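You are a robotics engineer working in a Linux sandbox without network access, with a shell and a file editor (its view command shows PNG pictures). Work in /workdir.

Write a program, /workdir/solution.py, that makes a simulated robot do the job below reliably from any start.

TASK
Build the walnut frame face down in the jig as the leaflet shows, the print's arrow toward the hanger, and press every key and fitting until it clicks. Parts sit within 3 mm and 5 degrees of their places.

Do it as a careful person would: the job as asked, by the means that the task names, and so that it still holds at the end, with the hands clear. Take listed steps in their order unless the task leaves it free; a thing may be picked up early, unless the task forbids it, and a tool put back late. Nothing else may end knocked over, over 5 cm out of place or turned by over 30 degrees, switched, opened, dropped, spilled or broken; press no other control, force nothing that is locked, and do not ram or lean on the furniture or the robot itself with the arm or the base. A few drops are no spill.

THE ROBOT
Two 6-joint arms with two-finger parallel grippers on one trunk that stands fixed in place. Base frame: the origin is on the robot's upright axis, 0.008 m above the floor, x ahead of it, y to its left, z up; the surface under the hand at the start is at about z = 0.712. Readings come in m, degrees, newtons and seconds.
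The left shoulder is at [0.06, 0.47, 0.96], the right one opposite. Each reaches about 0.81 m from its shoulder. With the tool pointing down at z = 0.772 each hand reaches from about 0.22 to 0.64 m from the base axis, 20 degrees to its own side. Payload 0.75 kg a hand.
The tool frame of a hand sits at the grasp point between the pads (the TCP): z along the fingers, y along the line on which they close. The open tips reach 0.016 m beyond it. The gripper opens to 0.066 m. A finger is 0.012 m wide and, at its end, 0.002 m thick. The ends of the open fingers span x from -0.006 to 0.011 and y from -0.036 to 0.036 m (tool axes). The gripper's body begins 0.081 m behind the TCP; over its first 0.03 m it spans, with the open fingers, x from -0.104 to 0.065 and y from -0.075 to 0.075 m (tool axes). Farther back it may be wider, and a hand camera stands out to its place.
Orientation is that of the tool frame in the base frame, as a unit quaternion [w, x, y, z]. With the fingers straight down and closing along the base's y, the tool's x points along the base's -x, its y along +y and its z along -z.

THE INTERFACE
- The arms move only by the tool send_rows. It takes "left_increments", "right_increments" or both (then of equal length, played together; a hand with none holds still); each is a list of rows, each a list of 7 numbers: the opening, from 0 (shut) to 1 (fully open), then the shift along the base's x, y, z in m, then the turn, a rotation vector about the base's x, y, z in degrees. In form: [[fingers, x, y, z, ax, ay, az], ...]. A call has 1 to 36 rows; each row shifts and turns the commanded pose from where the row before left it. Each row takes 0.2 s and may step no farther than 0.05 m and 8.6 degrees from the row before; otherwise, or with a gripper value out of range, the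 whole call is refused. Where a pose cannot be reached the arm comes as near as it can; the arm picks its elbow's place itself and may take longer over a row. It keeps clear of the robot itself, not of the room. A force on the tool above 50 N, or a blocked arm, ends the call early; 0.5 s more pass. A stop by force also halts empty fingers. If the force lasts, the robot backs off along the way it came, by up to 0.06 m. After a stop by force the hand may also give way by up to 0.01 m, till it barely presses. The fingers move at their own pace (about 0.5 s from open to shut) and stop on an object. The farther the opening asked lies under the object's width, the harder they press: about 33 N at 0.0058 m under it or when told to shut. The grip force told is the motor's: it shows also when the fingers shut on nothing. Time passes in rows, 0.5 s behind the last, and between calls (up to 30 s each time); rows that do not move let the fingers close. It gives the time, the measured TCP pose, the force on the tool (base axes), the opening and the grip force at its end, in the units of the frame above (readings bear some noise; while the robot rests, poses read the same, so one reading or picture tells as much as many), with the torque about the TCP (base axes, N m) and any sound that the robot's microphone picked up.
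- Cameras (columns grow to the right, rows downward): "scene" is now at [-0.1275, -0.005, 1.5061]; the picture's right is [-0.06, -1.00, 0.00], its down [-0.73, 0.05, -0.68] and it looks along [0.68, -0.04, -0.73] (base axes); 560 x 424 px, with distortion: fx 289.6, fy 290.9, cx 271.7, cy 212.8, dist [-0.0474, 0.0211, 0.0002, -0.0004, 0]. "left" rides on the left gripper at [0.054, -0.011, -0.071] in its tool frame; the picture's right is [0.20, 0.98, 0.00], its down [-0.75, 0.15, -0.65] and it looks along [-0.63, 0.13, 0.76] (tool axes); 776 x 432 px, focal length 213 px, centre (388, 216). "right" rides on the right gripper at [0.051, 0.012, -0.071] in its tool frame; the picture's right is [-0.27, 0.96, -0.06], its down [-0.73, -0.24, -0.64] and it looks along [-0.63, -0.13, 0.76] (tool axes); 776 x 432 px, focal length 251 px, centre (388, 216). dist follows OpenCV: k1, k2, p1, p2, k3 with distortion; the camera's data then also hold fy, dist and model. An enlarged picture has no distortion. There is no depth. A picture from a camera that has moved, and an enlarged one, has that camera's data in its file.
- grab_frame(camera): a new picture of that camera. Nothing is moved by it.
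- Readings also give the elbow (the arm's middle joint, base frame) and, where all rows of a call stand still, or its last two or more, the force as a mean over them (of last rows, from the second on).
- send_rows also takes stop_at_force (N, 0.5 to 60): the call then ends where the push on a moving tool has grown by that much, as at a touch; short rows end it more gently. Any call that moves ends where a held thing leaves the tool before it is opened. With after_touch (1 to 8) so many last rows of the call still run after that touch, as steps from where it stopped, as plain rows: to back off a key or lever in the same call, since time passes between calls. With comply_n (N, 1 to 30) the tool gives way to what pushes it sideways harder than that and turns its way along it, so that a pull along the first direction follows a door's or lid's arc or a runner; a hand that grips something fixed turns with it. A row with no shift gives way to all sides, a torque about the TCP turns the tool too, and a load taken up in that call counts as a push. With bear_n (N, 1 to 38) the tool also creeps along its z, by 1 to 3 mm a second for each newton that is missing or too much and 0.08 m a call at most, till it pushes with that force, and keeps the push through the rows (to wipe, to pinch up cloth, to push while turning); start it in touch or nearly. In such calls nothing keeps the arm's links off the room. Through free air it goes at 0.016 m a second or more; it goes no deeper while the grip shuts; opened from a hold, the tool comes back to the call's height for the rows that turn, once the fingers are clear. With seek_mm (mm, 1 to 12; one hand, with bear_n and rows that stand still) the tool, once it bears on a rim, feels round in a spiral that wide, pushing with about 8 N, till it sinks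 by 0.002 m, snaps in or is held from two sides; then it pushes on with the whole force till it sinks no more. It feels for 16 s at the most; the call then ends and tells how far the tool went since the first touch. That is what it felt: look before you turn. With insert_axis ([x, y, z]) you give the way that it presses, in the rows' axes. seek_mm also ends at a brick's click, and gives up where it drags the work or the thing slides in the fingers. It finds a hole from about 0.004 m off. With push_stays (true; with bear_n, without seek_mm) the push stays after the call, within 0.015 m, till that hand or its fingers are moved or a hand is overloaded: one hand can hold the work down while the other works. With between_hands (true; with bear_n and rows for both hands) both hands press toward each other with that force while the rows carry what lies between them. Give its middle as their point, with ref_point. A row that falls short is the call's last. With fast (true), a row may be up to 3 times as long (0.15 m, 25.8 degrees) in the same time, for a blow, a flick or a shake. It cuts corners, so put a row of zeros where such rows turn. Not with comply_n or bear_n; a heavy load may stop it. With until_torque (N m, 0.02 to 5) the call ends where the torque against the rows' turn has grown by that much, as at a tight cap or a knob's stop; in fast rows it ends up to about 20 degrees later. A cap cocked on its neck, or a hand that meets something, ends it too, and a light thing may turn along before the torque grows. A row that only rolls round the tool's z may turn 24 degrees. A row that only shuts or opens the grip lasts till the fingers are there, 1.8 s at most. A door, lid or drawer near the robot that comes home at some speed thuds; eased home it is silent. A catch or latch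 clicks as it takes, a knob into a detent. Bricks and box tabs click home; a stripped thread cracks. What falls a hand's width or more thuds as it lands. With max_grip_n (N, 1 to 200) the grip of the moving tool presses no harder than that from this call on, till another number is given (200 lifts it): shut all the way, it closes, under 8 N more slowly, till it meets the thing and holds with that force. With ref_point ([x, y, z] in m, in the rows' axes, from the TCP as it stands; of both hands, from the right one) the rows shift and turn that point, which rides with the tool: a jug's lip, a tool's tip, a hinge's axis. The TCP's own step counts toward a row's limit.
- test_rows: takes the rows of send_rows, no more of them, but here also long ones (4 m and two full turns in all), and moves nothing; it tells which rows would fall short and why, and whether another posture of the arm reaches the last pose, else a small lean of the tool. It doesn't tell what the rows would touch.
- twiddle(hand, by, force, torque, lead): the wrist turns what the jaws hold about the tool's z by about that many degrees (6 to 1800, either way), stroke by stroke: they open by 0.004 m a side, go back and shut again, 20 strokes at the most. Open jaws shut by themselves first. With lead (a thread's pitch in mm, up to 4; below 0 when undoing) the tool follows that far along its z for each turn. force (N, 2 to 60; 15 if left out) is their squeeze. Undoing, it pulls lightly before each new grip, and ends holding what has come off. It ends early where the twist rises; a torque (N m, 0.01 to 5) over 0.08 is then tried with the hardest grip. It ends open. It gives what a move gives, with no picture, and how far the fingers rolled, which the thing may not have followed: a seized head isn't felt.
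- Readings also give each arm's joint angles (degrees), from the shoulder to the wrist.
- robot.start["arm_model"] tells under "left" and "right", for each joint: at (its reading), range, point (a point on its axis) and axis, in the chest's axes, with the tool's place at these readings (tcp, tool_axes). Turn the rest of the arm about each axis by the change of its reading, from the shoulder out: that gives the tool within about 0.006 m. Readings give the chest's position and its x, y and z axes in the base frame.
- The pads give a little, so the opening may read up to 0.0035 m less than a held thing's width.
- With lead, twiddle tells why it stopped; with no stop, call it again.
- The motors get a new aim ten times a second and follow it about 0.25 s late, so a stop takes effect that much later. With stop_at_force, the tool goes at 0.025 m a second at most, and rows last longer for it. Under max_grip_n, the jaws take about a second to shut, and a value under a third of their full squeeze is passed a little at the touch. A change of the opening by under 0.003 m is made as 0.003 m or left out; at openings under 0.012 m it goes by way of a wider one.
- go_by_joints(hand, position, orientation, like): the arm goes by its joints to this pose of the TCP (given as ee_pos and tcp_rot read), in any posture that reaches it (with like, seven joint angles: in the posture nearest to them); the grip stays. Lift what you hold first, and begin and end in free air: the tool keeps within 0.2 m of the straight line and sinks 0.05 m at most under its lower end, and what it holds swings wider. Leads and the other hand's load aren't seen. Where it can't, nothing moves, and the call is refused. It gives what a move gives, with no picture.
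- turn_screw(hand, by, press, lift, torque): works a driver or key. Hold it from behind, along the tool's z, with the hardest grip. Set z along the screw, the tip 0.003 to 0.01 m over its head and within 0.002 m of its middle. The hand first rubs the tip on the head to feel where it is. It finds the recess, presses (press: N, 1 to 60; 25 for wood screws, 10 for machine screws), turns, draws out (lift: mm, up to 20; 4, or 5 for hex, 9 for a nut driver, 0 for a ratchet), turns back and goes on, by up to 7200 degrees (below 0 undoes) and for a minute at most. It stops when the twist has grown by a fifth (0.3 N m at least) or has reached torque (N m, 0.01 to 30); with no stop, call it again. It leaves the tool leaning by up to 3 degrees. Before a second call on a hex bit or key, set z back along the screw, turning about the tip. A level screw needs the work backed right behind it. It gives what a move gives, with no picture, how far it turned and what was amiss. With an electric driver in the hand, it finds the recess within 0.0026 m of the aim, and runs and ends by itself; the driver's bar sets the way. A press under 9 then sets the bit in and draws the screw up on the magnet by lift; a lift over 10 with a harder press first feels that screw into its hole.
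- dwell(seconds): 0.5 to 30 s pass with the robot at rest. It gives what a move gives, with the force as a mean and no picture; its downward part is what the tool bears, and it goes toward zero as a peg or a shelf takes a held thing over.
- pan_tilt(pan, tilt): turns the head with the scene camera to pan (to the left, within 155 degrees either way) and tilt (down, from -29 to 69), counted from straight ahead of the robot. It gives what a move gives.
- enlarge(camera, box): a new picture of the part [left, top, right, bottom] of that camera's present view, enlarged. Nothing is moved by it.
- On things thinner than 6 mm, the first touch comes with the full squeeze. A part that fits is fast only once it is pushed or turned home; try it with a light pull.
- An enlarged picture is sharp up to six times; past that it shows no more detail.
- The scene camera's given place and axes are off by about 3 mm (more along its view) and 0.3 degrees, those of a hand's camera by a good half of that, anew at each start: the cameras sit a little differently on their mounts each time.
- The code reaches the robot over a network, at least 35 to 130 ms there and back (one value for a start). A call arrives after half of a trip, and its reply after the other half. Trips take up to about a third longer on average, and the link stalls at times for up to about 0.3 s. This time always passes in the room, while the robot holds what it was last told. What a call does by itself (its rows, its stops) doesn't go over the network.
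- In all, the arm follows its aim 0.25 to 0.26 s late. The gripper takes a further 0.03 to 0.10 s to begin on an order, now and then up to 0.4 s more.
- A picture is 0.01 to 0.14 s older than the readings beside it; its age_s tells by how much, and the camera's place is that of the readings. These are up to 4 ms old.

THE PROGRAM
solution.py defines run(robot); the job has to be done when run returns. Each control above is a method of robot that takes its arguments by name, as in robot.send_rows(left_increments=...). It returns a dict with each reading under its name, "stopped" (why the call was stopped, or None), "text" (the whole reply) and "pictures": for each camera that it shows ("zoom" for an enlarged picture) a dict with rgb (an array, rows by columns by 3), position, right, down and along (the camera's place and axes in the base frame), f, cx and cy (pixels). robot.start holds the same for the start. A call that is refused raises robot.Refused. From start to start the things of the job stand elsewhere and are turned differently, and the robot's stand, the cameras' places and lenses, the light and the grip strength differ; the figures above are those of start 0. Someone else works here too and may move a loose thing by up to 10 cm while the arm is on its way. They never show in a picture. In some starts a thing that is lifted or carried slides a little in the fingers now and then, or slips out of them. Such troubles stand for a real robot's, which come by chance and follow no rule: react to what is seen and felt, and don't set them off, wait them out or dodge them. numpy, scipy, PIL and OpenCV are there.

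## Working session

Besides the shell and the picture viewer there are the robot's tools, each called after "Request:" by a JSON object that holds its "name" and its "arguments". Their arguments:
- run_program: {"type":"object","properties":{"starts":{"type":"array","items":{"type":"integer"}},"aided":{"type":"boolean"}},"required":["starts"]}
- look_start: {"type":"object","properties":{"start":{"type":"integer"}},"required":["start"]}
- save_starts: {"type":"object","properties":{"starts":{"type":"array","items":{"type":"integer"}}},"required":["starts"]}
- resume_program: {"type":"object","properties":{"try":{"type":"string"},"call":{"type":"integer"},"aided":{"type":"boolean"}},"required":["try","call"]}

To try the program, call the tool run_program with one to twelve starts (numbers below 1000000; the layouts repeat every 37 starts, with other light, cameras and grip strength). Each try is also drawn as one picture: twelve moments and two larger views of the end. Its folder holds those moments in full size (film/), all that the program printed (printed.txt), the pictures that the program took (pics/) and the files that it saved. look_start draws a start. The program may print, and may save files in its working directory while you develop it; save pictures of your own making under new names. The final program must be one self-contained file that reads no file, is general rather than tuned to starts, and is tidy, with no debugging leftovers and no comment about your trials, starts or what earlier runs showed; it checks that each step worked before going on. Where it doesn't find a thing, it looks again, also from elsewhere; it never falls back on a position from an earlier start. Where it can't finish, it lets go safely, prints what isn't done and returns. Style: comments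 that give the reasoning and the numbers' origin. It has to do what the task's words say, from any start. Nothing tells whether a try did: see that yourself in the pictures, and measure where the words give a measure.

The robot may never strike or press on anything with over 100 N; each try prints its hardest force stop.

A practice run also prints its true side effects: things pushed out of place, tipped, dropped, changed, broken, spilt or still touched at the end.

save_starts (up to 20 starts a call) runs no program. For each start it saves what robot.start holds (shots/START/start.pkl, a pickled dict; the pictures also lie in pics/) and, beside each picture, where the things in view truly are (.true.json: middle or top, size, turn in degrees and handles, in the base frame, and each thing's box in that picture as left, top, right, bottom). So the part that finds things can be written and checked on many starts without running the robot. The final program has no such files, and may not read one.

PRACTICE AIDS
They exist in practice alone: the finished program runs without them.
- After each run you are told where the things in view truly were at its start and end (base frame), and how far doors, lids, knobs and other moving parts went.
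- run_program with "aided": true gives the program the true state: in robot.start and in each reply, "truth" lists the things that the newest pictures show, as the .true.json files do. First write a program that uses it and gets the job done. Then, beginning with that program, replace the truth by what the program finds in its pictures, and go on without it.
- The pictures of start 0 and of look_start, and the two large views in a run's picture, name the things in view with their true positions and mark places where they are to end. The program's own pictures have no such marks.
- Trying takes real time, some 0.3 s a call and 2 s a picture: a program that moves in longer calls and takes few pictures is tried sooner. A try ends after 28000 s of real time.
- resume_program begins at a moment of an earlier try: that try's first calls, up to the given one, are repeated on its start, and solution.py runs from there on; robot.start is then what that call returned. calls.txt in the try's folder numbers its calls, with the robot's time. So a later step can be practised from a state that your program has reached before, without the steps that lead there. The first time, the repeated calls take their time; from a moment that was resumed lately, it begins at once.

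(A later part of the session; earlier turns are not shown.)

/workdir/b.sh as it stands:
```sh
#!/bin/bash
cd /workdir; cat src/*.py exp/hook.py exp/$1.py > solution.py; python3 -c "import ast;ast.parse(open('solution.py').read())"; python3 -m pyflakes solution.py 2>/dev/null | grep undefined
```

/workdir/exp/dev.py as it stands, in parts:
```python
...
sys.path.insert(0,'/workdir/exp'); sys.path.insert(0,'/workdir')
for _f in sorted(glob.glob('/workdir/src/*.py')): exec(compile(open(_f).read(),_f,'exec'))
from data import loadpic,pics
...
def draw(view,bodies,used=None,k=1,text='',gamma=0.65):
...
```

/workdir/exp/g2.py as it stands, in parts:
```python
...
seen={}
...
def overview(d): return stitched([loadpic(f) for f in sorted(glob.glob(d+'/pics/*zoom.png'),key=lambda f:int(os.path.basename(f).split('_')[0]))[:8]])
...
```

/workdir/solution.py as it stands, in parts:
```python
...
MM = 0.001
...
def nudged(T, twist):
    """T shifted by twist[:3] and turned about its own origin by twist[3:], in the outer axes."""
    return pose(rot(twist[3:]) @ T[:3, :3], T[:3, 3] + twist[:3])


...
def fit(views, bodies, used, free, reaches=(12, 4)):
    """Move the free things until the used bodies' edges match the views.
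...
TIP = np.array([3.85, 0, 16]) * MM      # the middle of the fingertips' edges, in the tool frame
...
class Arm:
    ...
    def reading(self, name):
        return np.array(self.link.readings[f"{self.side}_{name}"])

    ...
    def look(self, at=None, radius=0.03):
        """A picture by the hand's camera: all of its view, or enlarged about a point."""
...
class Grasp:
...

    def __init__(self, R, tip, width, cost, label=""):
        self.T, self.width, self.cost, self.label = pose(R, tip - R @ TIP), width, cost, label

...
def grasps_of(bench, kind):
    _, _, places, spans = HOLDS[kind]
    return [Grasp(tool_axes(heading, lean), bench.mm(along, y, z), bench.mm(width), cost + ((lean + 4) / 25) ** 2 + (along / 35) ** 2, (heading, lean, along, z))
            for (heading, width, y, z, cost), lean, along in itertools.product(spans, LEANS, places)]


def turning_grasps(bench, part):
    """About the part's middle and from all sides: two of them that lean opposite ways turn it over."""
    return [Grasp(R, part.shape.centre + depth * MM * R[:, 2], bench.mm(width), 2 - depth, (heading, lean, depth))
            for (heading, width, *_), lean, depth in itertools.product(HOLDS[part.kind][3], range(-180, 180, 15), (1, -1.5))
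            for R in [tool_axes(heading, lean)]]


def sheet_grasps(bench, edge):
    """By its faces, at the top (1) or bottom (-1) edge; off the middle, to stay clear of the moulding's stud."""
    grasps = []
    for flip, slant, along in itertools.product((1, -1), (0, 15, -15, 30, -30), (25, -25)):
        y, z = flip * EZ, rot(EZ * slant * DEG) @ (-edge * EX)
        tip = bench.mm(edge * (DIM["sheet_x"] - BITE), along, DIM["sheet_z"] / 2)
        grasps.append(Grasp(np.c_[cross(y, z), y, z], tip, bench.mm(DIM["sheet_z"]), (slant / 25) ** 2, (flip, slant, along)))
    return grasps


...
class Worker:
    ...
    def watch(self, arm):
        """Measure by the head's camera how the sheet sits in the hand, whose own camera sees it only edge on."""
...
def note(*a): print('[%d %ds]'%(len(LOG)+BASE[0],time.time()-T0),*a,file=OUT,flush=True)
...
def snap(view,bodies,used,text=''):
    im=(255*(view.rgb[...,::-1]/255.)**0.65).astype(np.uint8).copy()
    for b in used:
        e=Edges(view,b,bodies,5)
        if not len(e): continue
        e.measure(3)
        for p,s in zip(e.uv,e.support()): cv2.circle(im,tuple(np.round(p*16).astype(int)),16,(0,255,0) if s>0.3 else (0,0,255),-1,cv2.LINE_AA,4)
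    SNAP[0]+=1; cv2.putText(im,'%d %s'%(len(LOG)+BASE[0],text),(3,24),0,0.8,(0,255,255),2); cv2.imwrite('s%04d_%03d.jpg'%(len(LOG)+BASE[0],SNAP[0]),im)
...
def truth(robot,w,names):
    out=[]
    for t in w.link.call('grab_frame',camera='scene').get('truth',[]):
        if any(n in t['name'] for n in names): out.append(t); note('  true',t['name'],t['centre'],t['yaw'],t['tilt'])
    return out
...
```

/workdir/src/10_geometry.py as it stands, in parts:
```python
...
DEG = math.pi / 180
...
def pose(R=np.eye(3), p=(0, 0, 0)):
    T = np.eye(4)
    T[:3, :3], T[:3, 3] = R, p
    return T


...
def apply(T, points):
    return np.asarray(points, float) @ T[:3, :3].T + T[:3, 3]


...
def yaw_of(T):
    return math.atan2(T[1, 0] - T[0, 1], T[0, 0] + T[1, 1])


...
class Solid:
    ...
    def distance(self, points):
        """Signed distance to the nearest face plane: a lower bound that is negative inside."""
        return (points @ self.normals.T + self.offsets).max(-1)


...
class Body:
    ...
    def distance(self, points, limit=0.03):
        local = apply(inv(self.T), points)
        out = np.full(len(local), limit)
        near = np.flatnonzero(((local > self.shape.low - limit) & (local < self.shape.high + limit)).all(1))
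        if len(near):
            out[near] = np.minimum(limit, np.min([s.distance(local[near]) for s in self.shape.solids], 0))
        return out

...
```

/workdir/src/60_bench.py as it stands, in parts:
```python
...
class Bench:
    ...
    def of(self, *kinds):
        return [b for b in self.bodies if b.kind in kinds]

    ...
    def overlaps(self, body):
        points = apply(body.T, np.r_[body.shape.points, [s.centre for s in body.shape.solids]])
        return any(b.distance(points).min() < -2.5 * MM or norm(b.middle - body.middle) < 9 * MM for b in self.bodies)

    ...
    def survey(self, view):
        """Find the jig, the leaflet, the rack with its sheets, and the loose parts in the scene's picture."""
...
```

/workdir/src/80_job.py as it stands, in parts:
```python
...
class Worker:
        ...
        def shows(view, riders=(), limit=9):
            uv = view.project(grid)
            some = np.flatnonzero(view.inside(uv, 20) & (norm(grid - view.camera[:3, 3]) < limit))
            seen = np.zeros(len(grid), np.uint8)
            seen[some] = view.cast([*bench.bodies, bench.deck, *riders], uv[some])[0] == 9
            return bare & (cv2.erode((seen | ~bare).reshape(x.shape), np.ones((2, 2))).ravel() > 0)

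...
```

```bash
cd /workdir && ./rep <<'EOF'
@@@ 80
    return max(ratios) > 2.4
===
    return max(ratios) > (2.4 if part.kind == "button" else 6)      # black hides the bore's shadow
@@@ 75
    """The turn that stands a shape on its head; a key is the same either way up."""
===
    """The turn that stands a shape on its head; a key looks the same either way up."""
@@@ 30
        fit.information = (J.T * w) @ J + np.eye(len(z))
        for k, (things, basis) in enumerate(free):
===
        for k, (things, basis) in enumerate(free):
EOF
cat > strip.py <<'EOF'
"""Build the final solution.py from src/, without the development calls."""
import ast,glob,re,sys
text=''.join(open(f).read() for f in sorted(glob.glob('/workdir/src/*.py')))
DEV={'note','snap','truth'}
def dev(node): return any(isinstance(n,ast.Call) and isinstance(n.func,ast.Name) and n.func.id in DEV for n in ast.walk(node))
lines=text.split('\n'); drop=set(); keep=set()
for n in ast.walk(ast.parse(text)):
    if isinstance(n,ast.stmt):
        (drop if isinstance(n,ast.Expr) and dev(n) else keep).add(n.lineno)
assert not drop&keep,drop&keep
text='\n'.join(l for i,l in enumerate(lines,1) if i not in drop)
for a,b in [('width, cost, label=""):','width, cost):'),('self.cost, self.label = pose(R, tip - R @ TIP), width, cost, label','self.cost = pose(R, tip - R @ TIP), width, cost'),
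            (', (heading, lean, along, z))',')'),(', (heading, lean, depth))',')'),(', (flip, slant, along)))','))')]:
    assert text.count(a)==1,a; text=text.replace(a,b)
assert not dev(ast.parse(text))
open(sys.argv[1] if sys.argv[1:] else '/workdir/solution.py','w').write(text)
print(len(text.split('\n')),'lines; longest',max(map(len,text.split('\n'))))
EOF
python3 strip.py /tmp/final.py; sed -n 1,40p src/10_geometry.py; sleep 200; cat /tmp/g5.out
```

```text
import contextlib
import copy
import functools
import itertools
import math
import re

import cv2
import numpy as np
from scipy.optimize import least_squares
from scipy.spatial import ConvexHull

MM = 0.001
DEG = math.pi / 180
EX, EY, EZ = np.eye(3)


# ---------------------------------------------------------------------------------------------
# Geometry. A pose is a 4 x 4 matrix; lengths are in metres and angles in radians.
# ---------------------------------------------------------------------------------------------

def norm(v):
    return np.linalg.norm(v, axis=-1)


def unit(v):
    v = np.asarray(v, float)
    return v / np.maximum(norm(v), 1e-12)[..., None]


def wrap(angle, period=2 * math.pi):
    return (angle + period / 2) % period - period / 2


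def rot(vector):
    return cv2.Rodrigues(np.array(vector, float))[0]


def rotvec(R):
    sine = np.array([R[2, 1] - R[1, 2], R[0, 2] - R[2, 0], R[1, 0] - R[0, 1]]) / 2
[]
[5.64]Traceback (most recent call last):
  File "/workdir/strip.py", line 10, in <module>
    assert not drop&keep,drop&keep
           ^^^^^^^^^^^^^
AssertionError: {2154}
```

```bash
cd /workdir && cat src/*.py | sed -n 2154p; grep -n "fit.information\|2.4 if\|looks the same" src/*.py; grep -n '"walnut": ((' src/60_bench.py
```

```text
        note("  edge", tw(arm.miss(goal(short, 0, 0), edge)), arm.reading("force")); self.watch(arm)
src/70_calibration.py:33:        doubt = free @ np.linalg.inv(fit.information) @ free + spread(0.6, 0.6, 0.15, 0.15) ** 2
src/75_grasps.py:131:    """The turn that stands a shape on its head; a key looks the same either way up."""
src/80_job.py:802:    return max(ratios) > (2.4 if part.kind == "button" else 6)      # black hides the bore's shadow
15:          "walnut": ((-0.85, 0.1), (0.22, 0.68), (0.08, 0.55)),
```

```bash
cd /workdir && ./rep <<'EOF'
@@@ 30
        for k, (things, basis) in enumerate(free):
            move = nudged(
===
        fit.information = (J.T * w) @ J + np.eye(len(z))
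        for k, (things, basis) in enumerate(free):
            move = nudged(
@@@ 30
    Returns, for each used body, the share of its edge points found in the pictures and their number.
===
    Returns, for each used body, the share of its edge points found in the pictures and their number.
    fit.information then tells how well the poses are known, in units of their spreads.
@@@ 80
arm.reading("force")); self.watch(arm)
===
arm.reading("force"))
@@@ 60
          "walnut": ((-0.85, 0.1),
===
          "walnut": ((-1.2, 0.1),
EOF
python3 strip.py /tmp/final.py; ./b.sh e15; python3 -c "import ast;ast.parse(open('solution.py').read())"; tail -4 solution.py
```

```text
def go(robot):
    w=Worker(robot)
    try: w.attempt(w.prepare); save_state(w); note('parts',[b.kind for b in w.bench.of(*LOOSE)],w.bench.scale); whole(w)
    finally: w.withdraw()
Traceback (most recent call last):
  File "/workdir/strip.py", line 15, in <module>
    assert not dev(ast.parse(text))
                   ~~~~~~~~~^^^^^^
    return compile(source, filename, mode, flags,
                   _feature_version=feature_version, optimize=optimize)
  File "<unknown>", line 2281
    if part and part.kind in SHEETS:
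    ^^
IndentationError: expected an indented block after 'if' statement on line 2280
```

```bash
cd /workdir && ./rep <<'EOF'
@@@ 80
        if lost:
            note("LOST", part.kind, arm.pose[:3, 3] / MM); snap(arm.look(), [], []); truth(None, self, [{"long": "long m", "short": "short m"}.get(part.kind, part.kind)])
===
        lost and (note("LOST", part.kind, arm.pose[:3, 3] / MM), snap(arm.look(), [], []), truth(None, self, [{"long": "long m", "short": "short m"}.get(part.kind, part.kind)]))
EOF
python3 strip.py /tmp/final.py; ./b.sh e15; python3 -c "import ast;ast.parse(open('solution.py').read())"; grep -c "inject\|def go" solution.py
```

```text
2385 lines; longest 147
2
```

Request:
{"name": "run_program", "arguments": {"starts": [149,154,156,157,161,163,166,167,168,169,170,172], "aided": true}}

```text
start 149: the program ran to its end; ended at 1449 s after 832 calls; force stops 0; side effects: none; picture: runs/039_start149/film.png
truly, at the start (base frame, m): long moulding middle [0.472, 0.298, 0.738], turned -177.0 degrees; short moulding middle [0.422, 0.165, 0.738], turned -177.0 degrees; long moulding middle [0.456, 0.228, 0.738], turned 2.0 degrees; short moulding middle [0.418, 0.375, 0.738], turned 175.0 degrees; acrylic pane middle [0.527, -0.335, 0.793], turned -86.0 degrees; window mount middle [0.566, -0.332, 0.793], turned -86.0 degrees; red pickup print middle [0.605, -0.329, 0.793], turned -86.0 degrees; studded backing board middle [0.641, -0.326, 0.793], turned -86.0 degrees; retaining button middle [0.496, -0.356, 0.728], turned 33.0 degrees; dovetail key middle [0.339, -0.373, 0.729], turned -15.0 degrees; retaining button middle [0.301, -0.222, 0.728], turned 140.0 degrees; dovetail key middle [0.331, 0.088, 0.729],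 turned -74.0 degrees; retaining button middle [0.335, -0.01, 0.728], turned 87.0 degrees; retaining button middle [0.569, -0.206, 0.728], turned 74.0 degrees; sawtooth hanger middle [0.371, -0.047, 0.728], turned 148.0 degrees; wall buffer middle [0.363, -0.251, 0.729], turned 61.0 degrees
truly, at the end (base frame, m): long moulding middle [0.579, -0.03, 0.756], turned 94.0 degrees; short moulding middle [0.5, 0.062, 0.756], turned -176.0 degrees; long moulding middle [0.434, -0.04, 0.756], turned -86.0 degrees; short moulding middle [0.514, -0.132, 0.756], turned 4.0 degrees; window mount middle [0.506, -0.035, 0.756], turned -86.0 degrees; red pickup print middle [0.506, -0.036, 0.759], turned 94.0 degrees; studded backing board middle [0.505, -0.036, 0.765], turned -86.0 degrees; dovetail key middle [0.425, 0.059, 0.757], turned -176.0 degrees; retaining button middle [0.513, -0.13, 0.77], turned 69.0 degrees; dovetail key middle [0.589, -0.129, 0.757], turned -176.0 degrees; retaining button middle [0.436, -0.04, 0.77], turned 58.0 degrees; dovetail key middle [0.574, 0.07, 0.757], turned -88.0 degrees; retaining button middle [0.5, 0.06, 0.77], turned 137.0 degrees; dovetail key middle [0.438, -0.14, 0.757], turned 93.0 degrees; retaining button middle [0.577, -0.03, 0.77], turned 108.0 degrees; sawtooth hanger middle [0.535, -0.034, 0.769], turned -86.0 degrees

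start 154: the program ran to its end; ended at 1560 s after 890 calls; force stops 0; side effects: none; picture: runs/039_start154/film.png
truly, at the start (base frame, m): long moulding middle [0.531, 0.219, 0.746], turned 1.0 degrees; short moulding middle [0.5, 0.273, 0.746], turned 6.0 degrees; long moulding middle [0.518, 0.326, 0.746], turned 3.0 degrees; short moulding middle [0.557, 0.4, 0.746], turned 5.0 degrees; acrylic pane middle [0.563, -0.292, 0.805], turned -85.0 degrees; window mount middle [0.605, -0.288, 0.805], turned -85.0 degrees; red pickup print middle [0.647, -0.284, 0.805], turned -85.0 degrees; studded backing board middle [0.686, -0.281, 0.805], turned -85.0 degrees; dovetail key middle [0.387, -0.031, 0.737], turned -24.0 degrees; retaining button middle [0.551, 0.459, 0.735], turned 14.0 degrees; dovetail key middle [0.351, 0.037, 0.737], turned -1.0 degrees; retaining button middle [0.358, 0.191, 0.735], turned 79.0 degrees; dovetail key middle [0.509, -0.37, 0.737], turned -177.0 degrees; retaining button middle [0.503, -0.182, 0.735], turned -66.0 degrees; dovetail key middle [0.457, -0.404, 0.737], turned 53.0 degrees; retaining button middle [0.405, -0.226, 0.735], turned 67.0 degrees
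truly, at the end (base frame, m): long moulding middle [0.462, 0.0, 0.765], turned -85.0 degrees; short moulding middle [0.53, 0.112, 0.765], turned -175.0 degrees; long moulding middle [0.618, 0.015, 0.765], turned 95.0 degrees; short moulding middle [0.55, -0.097, 0.765], turned 5.0 degrees; studded backing board middle [0.539, 0.007, 0.775], turned -85.0 degrees; dovetail key middle [0.449, 0.107, 0.766], turned -172.0 degrees; retaining button middle [0.53, 0.11, 0.78], turned -71.0 degrees; dovetail key middle [0.611, 0.123, 0.766], turned 95.0 degrees; retaining button middle [0.616, 0.015, 0.78], turned -147.0 degrees; dovetail key middle [0.631, -0.093, 0.766], turned -174.0 degrees; retaining button middle [0.464, 0.0, 0.78], turned -60.0 degrees; dovetail key middle [0.469, -0.108, 0.766], turned 95.0 degrees; retaining button middle [0.55, -0.095, 0.78], turned 103.0 degrees; sawtooth hanger middle [0.571, 0.01, 0.779], turned -84.0 degrees; wall buffer middle [0.509, -0.059, 0.78], turned 51.0 degrees; wall buffer middle [0.497, 0.067, 0.78], turned -42.0 degrees

start 156: the program ran to its end; ended at 1433 s after 810 calls; force stops 0; side effects: none; picture: runs/039_start156/film.png
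truly, at the start (base frame, m): long moulding middle [0.459, 0.394, 0.739], turned -17.0 degrees; short moulding middle [0.45, 0.135, 0.739], turned -5.0 degrees; long moulding middle [0.55, 0.312, 0.739], turned -2.0 degrees; short moulding middle [0.495, 0.214, 0.739], turned -10.0 degrees; acrylic pane middle [0.546, -0.359, 0.799], turned -84.0 degrees; window mount middle [0.589, -0.355, 0.799], turned -84.0 degrees; red pickup print middle [0.632, -0.35, 0.799], turned -84.0 degrees; studded backing board middle [0.671, -0.346, 0.799], turned -84.0 degrees; dovetail key middle [0.357, -0.119, 0.729], turned 97.0 degrees; retaining button middle [0.419, -0.445, 0.728], turned 140.0 degrees; dovetail key middle [0.359, -0.413, 0.729], turned 49.0 degrees; retaining button middle [0.366, 0.234, 0.728], turned 84.0 degrees; dovetail key middle [0.28, 0.338, 0.729], turned 65.0 degrees; retaining button middle [0.463, -0.299, 0.728], turned 119.0 degrees; dovetail key middle [0.489, -0.428, 0.729], turned 46.0 degrees; retaining button middle [0.39, -0.252, 0.728], turned 159.0 degrees
truly, at the end (base frame, m): long moulding middle [0.599, -0.053, 0.758], turned 96.0 degrees; short moulding middle [0.508, 0.045, 0.758], turned -174.0 degrees; long moulding middle [0.441, -0.069, 0.758], turned -84.0 degrees; short moulding middle [0.531, -0.167, 0.758], turned 6.0 degrees; window mount middle [0.52, -0.061, 0.758], turned -84.0 degrees; red pickup print middle [0.52, -0.061, 0.762], turned 96.0 degrees; studded backing board middle [0.519, -0.061, 0.768], turned -84.0 degrees; dovetail key middle [0.426, 0.039, 0.76], turned 6.0 degrees; retaining button middle [0.531, -0.165, 0.774], turned 173.0 degrees; dovetail key middle [0.614, -0.161, 0.76], turned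 8.0 degrees; retaining button middle [0.509, 0.043, 0.774], turned 44.0 degrees; dovetail key middle [0.59, 0.057, 0.76], turned 96.0 degrees; retaining button middle [0.443, -0.069, 0.774], turned -44.0 degrees; dovetail key middle [0.449, -0.179, 0.76], turned -84.0 degrees; retaining button middle [0.597, -0.053, 0.774], turned -88.0 degrees; sawtooth hanger middle [0.552, -0.058, 0.773], turned -84.0 degrees

start 157: the program ran to its end; ended at 1491 s after 840 calls; force stops 0; side effects: none; picture: runs/039_start157/film.png
truly, at the start (base frame, m): long moulding middle [0.482, 0.192, 0.729], turned 166.0 degrees; short moulding middle [0.39, 0.364, 0.729], turned -5.0 degrees; long moulding middle [0.493, 0.283, 0.729], turned -14.0 degrees; short moulding middle [0.523, 0.469, 0.729], turned 28.0 degrees; acrylic pane middle [0.555, -0.283, 0.781], turned -83.0 degrees; window mount middle [0.592, -0.279, 0.781], turned -83.0 degrees; red pickup print middle [0.63, -0.274, 0.781], turned -83.0 degrees; studded backing board middle [0.664, -0.27, 0.781], turned -83.0 degrees; dovetail key middle [0.334, -0.027, 0.72], turned -41.0 degrees; retaining button middle [0.464, -0.142, 0.719], turned -77.0 degrees; dovetail key middle [0.376, -0.141, 0.72], turned 60.0 degrees; retaining button middle [0.298, 0.195, 0.719], turned -120.0 degrees; dovetail key middle [0.288, 0.446, 0.72], turned 126.0 degrees; retaining button middle [0.504, -0.39, 0.719], turned 1.0 degrees; dovetail key middle [0.462, -0.209, 0.72], turned 138.0 degrees; retaining button middle [0.589, -0.131, 0.719], turned -75.0 degrees
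truly, at the end (base frame, m): long moulding middle [0.448, 0.006, 0.745], turned -83.0 degrees; short moulding middle [0.506, 0.107, 0.745], turned -173.0 degrees; long moulding middle [0.586, 0.022, 0.745], turned 97.0 degrees; short moulding middle [0.528, -0.078, 0.745], turned 7.0 degrees; acrylic pane middle [0.517, 0.014, 0.743], turned -83.0 degrees; studded backing board middle [0.518, 0.013, 0.754], turned -83.0 degrees; dovetail key middle [0.434, 0.101, 0.746], turned -173.0 degrees; retaining button middle [0.45, 0.006, 0.759], turned -116.0 degrees; dovetail key middle [0.6, -0.073, 0.746], turned 7.0 degrees; retaining button middle [0.506, 0.105, 0.759], turned -8.0 degrees; dovetail key middle [0.578, 0.118, 0.746], turned -84.0 degrees; retaining button middle [0.528, -0.077, 0.759], turned 131.0 degrees; dovetail key middle [0.457, -0.09, 0.746], turned 97.0 degrees; retaining button middle [0.584, 0.022, 0.759], turned -69.0 degrees; sawtooth hanger middle [0.546, 0.017, 0.758], turned -83.0 degrees; wall buffer middle [0.479, 0.065, 0.759], turned -71.0 degrees

start 161: the program ran to its end; ended at 1293 s after 774 calls; force stops 0; side effects: none; picture: runs/039_start161/film.png
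truly, at the start (base frame, m): long moulding middle [0.433, 0.451, 0.741], turned 5.0 degrees; short moulding middle [0.439, 0.268, 0.741], turned 10.0 degrees; long moulding middle [0.556, 0.487, 0.741], turned 148.0 degrees; short moulding middle [0.381, 0.388, 0.741], turned 178.0 degrees; acrylic pane middle [0.464, -0.202, 0.794], turned -91.0 degrees; window mount middle [0.502, -0.203, 0.794], turned -91.0 degrees; red pickup print middle [0.539, -0.204, 0.794], turned -91.0 degrees; studded backing board middle [0.573, -0.205, 0.794], turned -91.0 degrees; dovetail key middle [0.336, 0.085, 0.733], turned 84.0 degrees; retaining button middle [0.267, -0.166, 0.732], turned 138.0 degrees; dovetail key middle [0.28, 0.227, 0.733], turned 157.0 degrees; retaining button middle [0.281, 0.439, 0.732], turned 38.0 degrees; dovetail key middle [0.335, 0.566, 0.733], turned -143.0 degrees; retaining button middle [0.273, -0.286, 0.732], turned -59.0 degrees; dovetail key middle [0.604, -0.086, 0.733], turned 107.0 degrees; sawtooth hanger middle [0.426, 0.557, 0.732], turned -155.0 degrees
truly, at the end (base frame, m): long moulding middle [0.4, 0.1, 0.758], turned -91.0 degrees; short moulding middle [0.471, 0.19, 0.758], turned 179.0 degrees; long moulding middle [0.538, 0.096, 0.758], turned 89.0 degrees; short moulding middle [0.467, 0.005, 0.758], turned -1.0 degrees; window mount middle [0.468, 0.097, 0.758], turned -91.0 degrees; red pickup print middle [0.469, 0.097, 0.761], turned 89.0 degrees; studded backing board middle [0.469, 0.098, 0.767], turned -91.0 degrees; dovetail key middle [0.395, 0.005, 0.759], turned 88.0 degrees; retaining button middle [0.402, 0.1, 0.771], turned 33.0 degrees; dovetail key middle [0.543, 0.191, 0.759], turned 89.0 degrees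; retaining button middle [0.471, 0.189, 0.771], turned -147.0 degrees; dovetail key middle [0.4, 0.195, 0.759], turned -2.0 degrees; retaining button middle [0.537, 0.096, 0.771], turned -88.0 degrees; dovetail key middle [0.539, 0.001, 0.759], turned 180.0 degrees; retaining button middle [0.467, 0.007, 0.771], turned 177.0 degrees; sawtooth hanger middle [0.497, 0.097, 0.77], turned -92.0 degrees

start 163: the program ran to its end; ended at 1375 s after 814 calls; force stops 0; side effects: none; picture: runs/039_start163/film.png
truly, at the start (base frame, m): long moulding middle [0.48, 0.404, 0.736], turned -30.0 degrees; short moulding middle [0.455, 0.242, 0.736], turned 167.0 degrees; long moulding middle [0.468, 0.307, 0.736], turned 171.0 degrees; short moulding middle [0.49, 0.162, 0.736], turned -3.0 degrees; acrylic pane middle [0.442, -0.312, 0.795], turned -94.0 degrees; window mount middle [0.485, -0.316, 0.795], turned -94.0 degrees; red pickup print middle [0.527, -0.319, 0.795], turned -94.0 degrees; studded backing board middle [0.566, -0.322, 0.795], turned -94.0 degrees; dovetail key middle [0.376, -0.39, 0.726], turned 16.0 degrees; retaining button middle [0.274, -0.181, 0.725], turned -171.0 degrees; dovetail key middle [0.33, -0.166, 0.726], turned 116.0 degrees; retaining button middle [0.318, 0.037, 0.725], turned -17.0 degrees; dovetail key middle [0.72, 0.277, 0.726], turned 47.0 degrees; retaining button middle [0.337, -0.22, 0.725], turned 51.0 degrees; dovetail key middle [0.281, -0.106, 0.726], turned -89.0 degrees; retaining button middle [0.27, -0.244, 0.725], turned -151.0 degrees
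truly, at the end (base frame, m): long moulding middle [0.549, -0.02, 0.755], turned 86.0 degrees; short moulding middle [0.462, -0.119, 0.755], turned -4.0 degrees; long moulding middle [0.392, -0.008, 0.755], turned -94.0 degrees; short moulding middle [0.479, 0.091, 0.755], turned 176.0 degrees; studded backing board middle [0.469, -0.013, 0.764], turned -94.0 degrees; dovetail key middle [0.544, -0.128, 0.756], turned -3.0 degrees; retaining button middle [0.394, -0.008, 0.77], turned 94.0 degrees; dovetail key middle [0.381, -0.116, 0.756], turned 89.0 degrees; retaining button middle [0.479, 0.089, 0.77], turned -66.0 degrees; dovetail key middle [0.397, 0.1, 0.756], turned -4.0 degrees; retaining button middle [0.547, -0.02, 0.77], turned -180.0 degrees; dovetail key middle [0.56, 0.088, 0.756], turned -97.0 degrees; retaining button middle [0.463, -0.117, 0.77], turned 21.0 degrees; sawtooth hanger middle [0.501, -0.016, 0.769], turned -95.0 degrees; wall buffer middle [0.438, 0.053, 0.77], turned -73.0 degrees; wall buffer middle [0.429, -0.074, 0.77], turned 4.0 degrees

start 166: the program ran to its end; ended at 1295 s after 802 calls; force stops 0; side effects: none; picture: runs/039_start166/film.png
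truly, at the start (base frame, m): long moulding middle [0.419, 0.237, 0.728], turned 12.0 degrees; short moulding middle [0.443, 0.37, 0.728], turned -4.0 degrees; long moulding middle [0.449, 0.292, 0.728], turned 12.0 degrees; short moulding middle [0.497, 0.469, 0.728], turned 26.0 degrees; acrylic pane middle [0.422, -0.249, 0.783], turned -91.0 degrees; window mount middle [0.461, -0.249, 0.783], turned -91.0 degrees; red pickup print middle [0.5, -0.25, 0.783], turned -91.0 degrees; studded backing board middle [0.536, -0.25, 0.783], turned -91.0 degrees; retaining button middle [0.378, -0.114, 0.719], turned 11.0 degrees; retaining button middle [0.273, 0.088, 0.719], turned 16.0 degrees; retaining button middle [0.271, 0.516, 0.719], turned -44.0 degrees; retaining button middle [0.386, 0.466, 0.719], turned 163.0 degrees; sawtooth hanger middle [0.289, -0.345, 0.718], turned 153.0 degrees; wall buffer middle [0.271, 0.294, 0.719], turned 43.0 degrees; wall buffer middle [0.39, -0.225, 0.719], turned 148.0 degrees; walnut frame leaflet middle [0.669, 0.161, 0.845], turned -94.0 degrees
truly, at the end (base frame, m): long moulding middle [0.354, 0.052, 0.746], turned -91.0 degrees; short moulding middle [0.428, 0.148, 0.746], turned 179.0 degrees; long moulding middle [0.499, 0.05, 0.746], turned 89.0 degrees; short moulding middle [0.425, -0.046, 0.746], turned -1.0 degrees; studded backing board middle [0.426, 0.05, 0.755], turned -91.0 degrees; dovetail key middle [0.5, -0.05, 0.747], turned 179.0 degrees; retaining button middle [0.425, -0.044, 0.76], turned 56.0 degrees; dovetail key middle [0.353, 0.152, 0.747], turned -1.0 degrees; retaining button middle [0.497, 0.05, 0.76], turned 135.0 degrees; dovetail key middle [0.35, -0.047, 0.747], turned -93.0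 degrees; retaining button middle [0.428, 0.146, 0.76], turned 139.0 degrees; dovetail key middle [0.504, 0.149, 0.747], turned 88.0 degrees; retaining button middle [0.356, 0.052, 0.76], turned 75.0 degrees; sawtooth hanger middle [0.455, 0.05, 0.759], turned -91.0 degrees; wall buffer middle [0.394, 0.109, 0.76], turned -41.0 degrees; wall buffer middle [0.392, -0.007, 0.76], turned -150.0 degrees

start 167: the program ran to its end; ended at 1446 s after 812 calls; force stops 0; side effects: none; picture: runs/039_start167/film.png
truly, at the start (base frame, m): long moulding middle [0.639, 0.403, 0.728], turned -164.0 degrees; short moulding middle [0.534, 0.321, 0.728], turned -7.0 degrees; long moulding middle [0.566, 0.254, 0.728], turned -179.0 degrees; short moulding middle [0.482, 0.183, 0.728], turned 180.0 degrees; acrylic pane middle [0.559, -0.313, 0.784], turned -87.0 degrees; window mount middle [0.599, -0.311, 0.784], turned -87.0 degrees; red pickup print middle [0.639, -0.309, 0.784], turned -87.0 degrees; studded backing board middle [0.676, -0.307, 0.785], turned -87.0 degrees; dovetail key middle [0.389, -0.068, 0.719], turned 118.0 degrees; retaining button middle [0.366, -0.206, 0.718], turned -155.0 degrees; dovetail key middle [0.362, -0.006, 0.719], turned 79.0 degrees; retaining button middle [0.36, 0.089, 0.718], turned 43.0 degrees; dovetail key middle [0.376, -0.256, 0.719], turned -171.0 degrees; retaining button middle [0.357, -0.095, 0.718], turned 118.0 degrees; dovetail key middle [0.342, 0.361, 0.719], turned 154.0 degrees; retaining button middle [0.475, -0.238, 0.718], turned -41.0 degrees
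truly, at the end (base frame, m): long moulding middle [0.619, -0.01, 0.746], turned 93.0 degrees; short moulding middle [0.55, -0.113, 0.746], turned 3.0 degrees; long moulding middle [0.47, -0.018, 0.746], turned -87.0 degrees; short moulding middle [0.539, 0.086, 0.746], turned -177.0 degrees; window mount middle [0.544, -0.013, 0.746], turned -87.0 degrees; red pickup print middle [0.544, -0.014, 0.749], turned 93.0 degrees; studded backing board middle [0.543, -0.014, 0.755], turned -87.0 degrees; dovetail key middle [0.627, -0.112, 0.748], turned -177.0 degrees; retaining button middle [0.472, -0.017, 0.761], turned -106.0 degrees; dovetail key middle [0.462, 0.085, 0.748], turned 3.0 degrees; retaining button middle [0.54, 0.084, 0.761], turned 3.0 degrees; dovetail key middle [0.473, -0.12, 0.748], turned -87.0 degrees; retaining button middle [0.617, -0.01, 0.761], turned 139.0 degrees; dovetail key middle [0.617, 0.092, 0.748], turned -84.0 degrees; retaining button middle [0.55, -0.111, 0.761], turned 53.0 degrees; sawtooth hanger middle [0.573, -0.012, 0.76], turned -87.0 degrees
truly, parts that move: mailer right front ear turns from 90 (shut) to 0 (open) degrees: -0 at the start, -0 to -0 on the way, -0 at the end

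start 168: the program ran to its end; ended at 1434 s after 828 calls; force stops 0; side effects: none; picture: runs/039_start168/film.png
truly, at the start (base frame, m): long moulding middle [0.466, 0.27, 0.733], turned 5.0 degrees; short moulding middle [0.463, 0.15, 0.733], turned -173.0 degrees; long moulding middle [0.433, 0.202, 0.733], turned 5.0 degrees; short moulding middle [0.409, 0.362, 0.733], turned -139.0 degrees; acrylic pane middle [0.373, -0.353, 0.788], turned -96.0 degrees; window mount middle [0.413, -0.357, 0.788], turned -96.0 degrees; red pickup print middle [0.452, -0.362, 0.788], turned -96.0 degrees; studded backing board middle [0.488, -0.365, 0.788], turned -96.0 degrees; dovetail key middle [0.225, 0.071, 0.724], turned 140.0 degrees; retaining button middle [0.246, -0.471, 0.723], turned -31.0 degrees; dovetail key middle [0.345, -0.371, 0.724], turned 41.0 degrees; dovetail key middle [0.303, -0.202, 0.724], turned -153.0 degrees; retaining button middle [0.317, -0.306, 0.723], turned 100.0 degrees; sawtooth hanger middle [0.258, -0.021, 0.723], turned -28.0 degrees; wall buffer middle [0.265, 0.352, 0.724], turned -159.0 degrees; walnut frame leaflet middle [0.666, -0.073, 0.85], turned -95.0 degrees
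truly, at the end (base frame, m): long moulding middle [0.479, -0.062, 0.751], turned 84.0 degrees; short moulding middle [0.416, 0.043, 0.751], turned 174.0 degrees; long moulding middle [0.333, -0.047, 0.751], turned -96.0 degrees; short moulding middle [0.395, -0.152, 0.751], turned -6.0 degrees; studded backing board middle [0.406, -0.055, 0.76], turned -96.0 degrees; dovetail key middle [0.471, -0.163, 0.752], turned -6.0 degrees; retaining button middle [0.335, -0.048, 0.765], turned -107.0 degrees; dovetail key middle [0.34, 0.053, 0.752], turned 177.0 degrees; retaining button middle [0.396, -0.15, 0.765], turned -37.0 degrees; dovetail key middle [0.319, -0.147, 0.752], turned 83.0 degrees; retaining button middle [0.477, -0.062, 0.765], turned -176.0 degrees; dovetail key middle [0.492, 0.037, 0.752], turned -94.0 degrees; retaining button middle [0.415, 0.041, 0.765], turned 80.0 degrees; sawtooth hanger middle [0.435, -0.058, 0.764], turned -96.0 degrees; wall buffer middle [0.379, 0.007, 0.765], turned 107.0 degrees; wall buffer middle [0.366, -0.11, 0.765], turned -171.0 degrees
truly, parts that move: mailer right inner wall turns from 90 (shut) to 0 (open) degrees: -0 at the start, -0 to -0 on the way, -0 at the end; mailer right front ear turns from 90 (shut) to 0 (open) degrees: -0 at the start, -0 to -0 on the way, -0 at the end

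start 169: the program ran to its end; ended at 1344 s after 761 calls; force stops 0; side effects: none; picture: runs/039_start169/film.png
truly, at the start (base frame, m): long moulding middle [0.366, 0.172, 0.739], turned 15.0 degrees; short moulding middle [0.428, 0.247, 0.739], turned 174.0 degrees; long moulding middle [0.612, 0.296, 0.739], turned -15.0 degrees; short moulding middle [0.26, 0.397, 0.739], turned -90.0 degrees; acrylic pane middle [0.43, -0.33, 0.793], turned -89.0 degrees; window mount middle [0.469, -0.33, 0.793], turned -89.0 degrees; red pickup print middle [0.508, -0.329, 0.793], turned -89.0 degrees; studded backing board middle [0.544, -0.329, 0.793], turned -89.0 degrees; retaining button middle [0.336, -0.463, 0.729], turned 45.0 degrees; dovetail key middle [0.263, 0.088, 0.73], turned 125.0 degrees; retaining button middle [0.333, 0.319, 0.729], turned -49.0 degrees; dovetail key middle [0.274, -0.053, 0.73], turned -106.0 degrees; retaining button middle [0.37, -0.399, 0.729], turned -93.0 degrees; dovetail key middle [0.276, -0.353, 0.73], turned 127.0 degrees; sawtooth hanger middle [0.368, -0.235, 0.728], turned 89.0 degrees; wall buffer middle [0.313, -0.225, 0.73], turned -17.0 degrees
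truly, at the end (base frame, m): long moulding middle [0.354, -0.031, 0.756], turned -89.0 degrees; short moulding middle [0.425, 0.066, 0.756], turned -179.0 degrees; long moulding middle [0.498, -0.029, 0.756], turned 91.0 degrees; short moulding middle [0.427, -0.127, 0.756], turned 1.0 degrees; red pickup print middle [0.426, -0.03, 0.759], turned 91.0 degrees; studded backing board middle [0.426, -0.03, 0.765], turned -90.0 degrees; dovetail key middle [0.502, -0.129, 0.757], turned 178.0 degrees; retaining button middle [0.427, -0.125, 0.77], turned 48.0 degrees; dovetail key middle [0.5, 0.07, 0.757], turned -92.0 degrees; retaining button middle [0.425, 0.064, 0.77], turned 45.0 degrees; dovetail key middle [0.35, 0.068, 0.757], turned -179.0 degrees; retaining button middle [0.356, -0.031, 0.77], turned 172.0 degrees; dovetail key middle [0.353, -0.131, 0.757], turned 89.0 degrees; retaining button middle [0.496, -0.029, 0.77], turned -129.0 degrees; sawtooth hanger middle [0.455, -0.03, 0.769], turned -90.0 degrees; wall buffer middle [0.393, -0.089, 0.77], turned -107.0 degrees

start 170: the program ran to its end; ended at 2035 s after 912 calls; force stops 0; side effects: none; picture: runs/039_start170/film.png
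truly, at the start (base frame, m): long moulding middle [0.426, 0.305, 0.74], turned 0.0 degrees; short moulding middle [0.353, 0.361, 0.74], turned 8.0 degrees; long moulding middle [0.587, 0.376, 0.74], turned -153.0 degrees; short moulding middle [0.339, 0.545, 0.74], turned 63.0 degrees; acrylic pane middle [0.459, -0.172, 0.793], turned -84.0 degrees; window mount middle [0.496, -0.168, 0.793], turned -84.0 degrees; red pickup print middle [0.534, -0.164, 0.793], turned -84.0 degrees; studded backing board middle [0.568, -0.16, 0.793], turned -84.0 degrees; dovetail key middle [0.277, 0.031, 0.732], turned 36.0 degrees; retaining button middle [0.341, -0.17, 0.731], turned -51.0 degrees; dovetail key middle [0.344, -0.222, 0.732], turned 112.0 degrees; retaining button middle [0.261, 0.096, 0.731], turned 150.0 degrees; dovetail key middle [0.446, 0.563, 0.732], turned -149.0 degrees; retaining button middle [0.514, -0.034, 0.731], turned -38.0 degrees; sawtooth hanger middle [0.479, 0.504, 0.73], turned 30.0 degrees; wall buffer middle [0.408, -0.231, 0.731], turned -30.0 degrees
truly, at the end (base frame, m): long moulding middle [0.494, 0.133, 0.757], turned 96.0 degrees; short moulding middle [0.353, 0.361, 0.74], turned 8.0 degrees; long moulding middle [0.587, 0.376, 0.74], turned -153.0 degrees; short moulding middle [0.339, 0.545, 0.74], turned 63.0 degrees; acrylic pane middle [0.459, -0.172, 0.793], turned -84.0 degrees; window mount middle [0.496, -0.168, 0.793], turned -84.0 degrees; red pickup print middle [0.534, -0.164, 0.793], turned -84.0 degrees; studded backing board middle [0.568, -0.16, 0.793], turned -84.0 degrees; dovetail key middle [0.277, 0.031, 0.732], turned 36.0 degrees; retaining button middle [0.341, -0.17, 0.731], turned -51.0 degrees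; retaining button middle [0.261, 0.096, 0.731], turned 150.0 degrees; retaining button middle [0.514, -0.034, 0.731], turned -38.0 degrees; sawtooth hanger middle [0.479, 0.504, 0.73], turned 30.0 degrees; label middle [0.327, 0.709, 0.8], turned -84.0 degrees; corner sample middle [0.345, -0.578, 0.733], turned -140.0 degrees; label feeder middle [0.37, 0.714, 0.763], turned -84.0 degrees
<run_path>.Trouble: a long was not found

start 172: the program ran to its end; ended at 660 s after 283 calls; force stops 0; side effects: none; picture: runs/039_start172/film.png
truly, at the start (base frame, m): long moulding middle [0.54, 0.277, 0.738], turned -2.0 degrees; short moulding middle [0.532, 0.208, 0.738], turned -8.0 degrees; long moulding middle [0.501, 0.114, 0.738], turned 0.0 degrees; short moulding middle [0.586, 0.37, 0.738], turned -149.0 degrees; acrylic pane middle [0.522, -0.361, 0.795], turned -91.0 degrees; window mount middle [0.562, -0.362, 0.795], turned -91.0 degrees; red pickup print middle [0.603, -0.363, 0.795], turned -91.0 degrees; studded backing board middle [0.641, -0.363, 0.795], turned -91.0 degrees; dovetail key middle [0.67, -0.243, 0.729], turned 59.0 degrees; retaining button middle [0.433, -0.254, 0.728], turned 131.0 degrees; dovetail key middle [0.407, -0.284, 0.729], turned 85.0 degrees; retaining button middle [0.382, -0.398, 0.728], turned 111.0 degrees; dovetail key middle [0.348, 0.214, 0.729], turned 58.0 degrees; retaining button middle [0.355, -0.148, 0.728], turned 90.0 degrees; dovetail key middle [0.327, -0.205, 0.729], turned -117.0 degrees; retaining button middle [0.617, -0.238, 0.728], turned 63.0 degrees
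truly, at the end (base frame, m): long moulding middle [0.53, -0.087, 0.756], turned -33.0 degrees; short moulding middle [0.532, 0.208, 0.738], turned -8.0 degrees; long moulding middle [0.575, -0.065, 0.756], turned -42.0 degrees; short moulding middle [0.586, 0.37, 0.738], turned -149.0 degrees; acrylic pane middle [0.522, -0.361, 0.795], turned -91.0 degrees; window mount middle [0.562, -0.362, 0.795], turned -91.0 degrees; red pickup print middle [0.603, -0.363, 0.795], turned -91.0 degrees; studded backing board middle [0.641, -0.363, 0.795], turned -91.0 degrees; retaining button middle [0.433, -0.254, 0.728], turned 131.0 degrees; dovetail key middle [0.407, -0.284, 0.729], turned 85.0 degrees; retaining button middle [0.382, -0.398, 0.728], turned 111.0 degrees; retaining button middle [0.355, -0.148, 0.728], turned 90.0 degrees; dovetail key middle [0.327, -0.205, 0.729], turned -117.0 degrees; retaining button middle [0.617, -0.238, 0.728], turned 63.0 degrees; sawtooth hanger middle [0.366, 0.053, 0.727], turned -8.0 degrees; wall buffer middle [0.435, 0.41, 0.729], turned -119.0 degrees
<run_path>.Trouble: something lies where the long was to be set down
```

```bash
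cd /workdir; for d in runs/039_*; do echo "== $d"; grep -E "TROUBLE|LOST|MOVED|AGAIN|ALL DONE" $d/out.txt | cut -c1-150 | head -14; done
```

```text
== runs/039_start149
[74 262s] TROUBLE a long is no longer where it was
[78 281s] AGAIN [(array([403.66, 308.19, 737.76]), 0.5597326008054371)]
[831 1909s] ALL DONE clicks 11
== runs/039_start154
[276 649s] TROUBLE the key is not in its seat
[448 1057s] TROUBLE the fingers closed to 6.1 mm on the backing
[464 1085s] TROUBLE the fingers closed to 7.2 mm on the backing
[480 1111s] TROUBLE the fingers closed to 6.8 mm on the backing
[496 1139s] TROUBLE the fingers closed to 6.8 mm on the backing
[514 1164s] TROUBLE the fingers closed to 6.8 mm on the backing
[889 1974s] ALL DONE clicks 11
== runs/039_start156
[809 1751s] ALL DONE clicks 11
== runs/039_start157
[605 1370s] TROUBLE the fingers did not get around the button
[839 1865s] ALL DONE clicks 11
== runs/039_start161
[773 1686s] ALL DONE clicks 11
== runs/039_start163
[813 1753s] ALL DONE clicks 11
== runs/039_start166
[801 1782s] ALL DONE clicks 11
== runs/039_start167
[811 1840s] ALL DONE clicks 11
== runs/039_start168
[262 710s] TROUBLE the right arm has no clear way
[827 1896s] ALL DONE clicks 11
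== runs/039_start169
[760 1721s] ALL DONE clicks 11
== runs/039_start170
[253 716s] TROUBLE a long was not found
[347 954s] TROUBLE a long was not found
[441 1188s] TROUBLE a long was not found
[535 1440s] TROUBLE a long was not found
[629 1693s] TROUBLE a long was not found
[723 1928s] TROUBLE a long was not found
[817 2152s] TROUBLE a long was not found
[911 2371s] TROUBLE a long was not found
== runs/039_start172
[72 251s] TROUBLE a long is no longer where it was
[119 470s] AGAIN []
[119 470s] TROUBLE a long is no longer where it was
[136 522s] TROUBLE something lies where the long was to be set down
[161 592s] TROUBLE something lies where the long was to be set down
[186 663s] TROUBLE something lies where the long was to be set down
[212 748s] TROUBLE something lies where the long was to be set down
[237 815s] TROUBLE something lies where the long was to be set down
[262 879s] TROUBLE something lies where the long was to be set down
```

View /workdir/runs/039_start170/film.png

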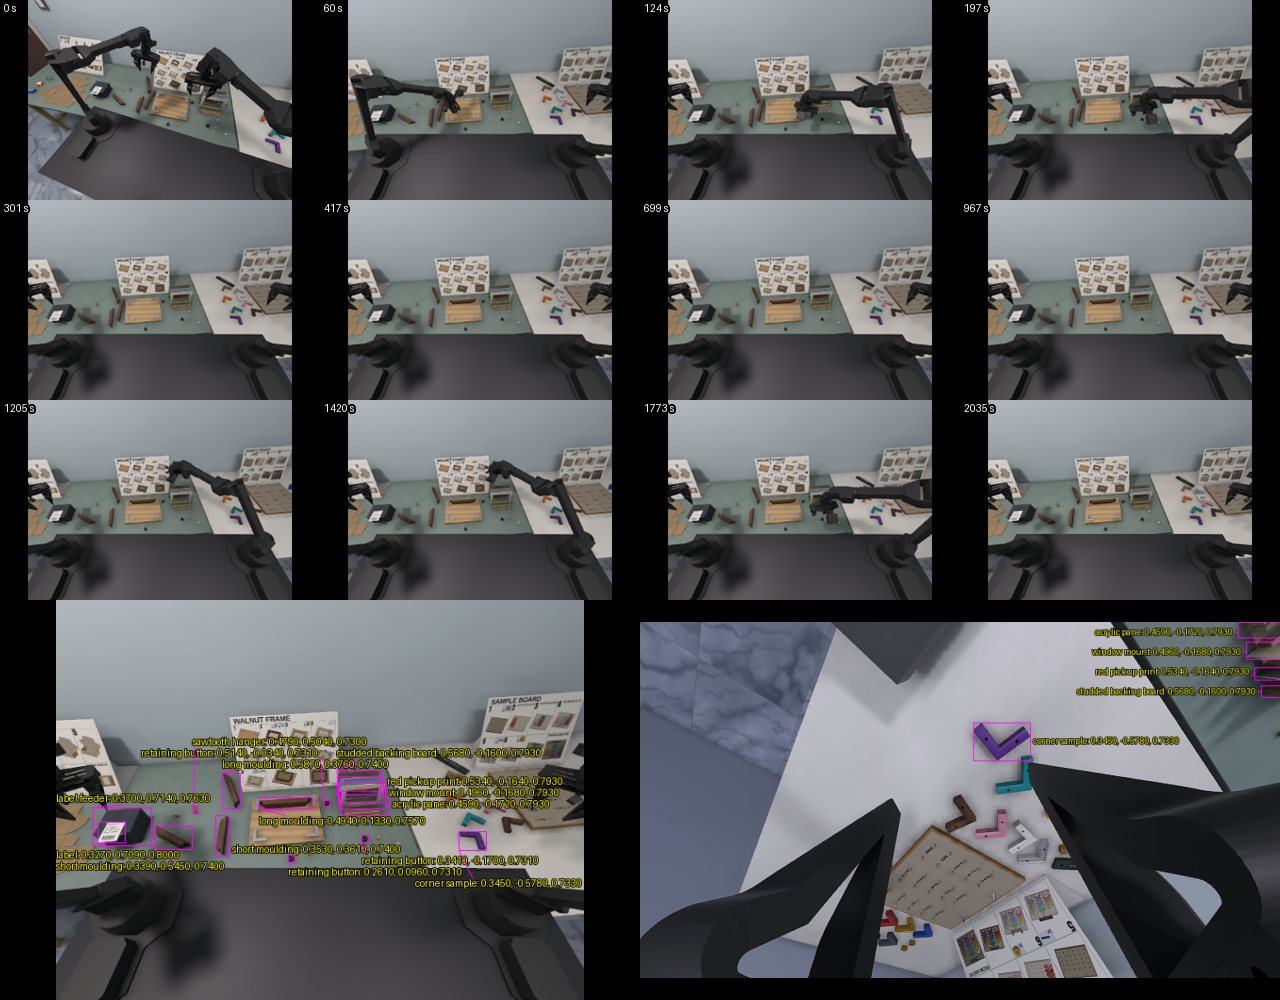

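```bash
cd /workdir && cat > exp/g4.py <<'EOF'
from g2 import *
v=overview(seen[170]); B=Bench()
_s=Bench.settle
def s(self,view,body,*a,**k):
    m=_s(self,view,body,*a,**k)
    if body.kind in('long',) and m>0.75: print(body.kind,round(m,2),(body.middle/MM).round(),round(yaw_of(body.T)/DEG),self.overlaps(body),self.shows(view,body,()),(self.of('leaflet')[0].distance(apply(body.T,body.shape.points)).min()/MM).round())
    return m
Bench.settle=s
B.survey(v)
im=draw(v,B.bodies); cv2.imwrite('/workdir/v/m.png',im[:450,350:1250])
EOF
cd exp && python3 g4.py
```

```text
long 0.91 [428. 307. 735.] 0 False True 30.0
long 0.88 [591. 379. 735.] -153 True True -8.0
long 0.88 [591. 379. 735.] -153 True True -8.0
long 0.88 [591. 379. 735.] -153 True True -8.0
long 0.88 [591. 379. 735.] -153 True True -8.0
long 0.88 [591. 379. 735.] -153 True True -8.0
long 0.88 [591. 379. 735.] -153 True True -8.0
long 0.83 [598. 383. 735.] -153 True True -8.0
long 0.82 [599. 383. 735.] -153 True True -8.0
```

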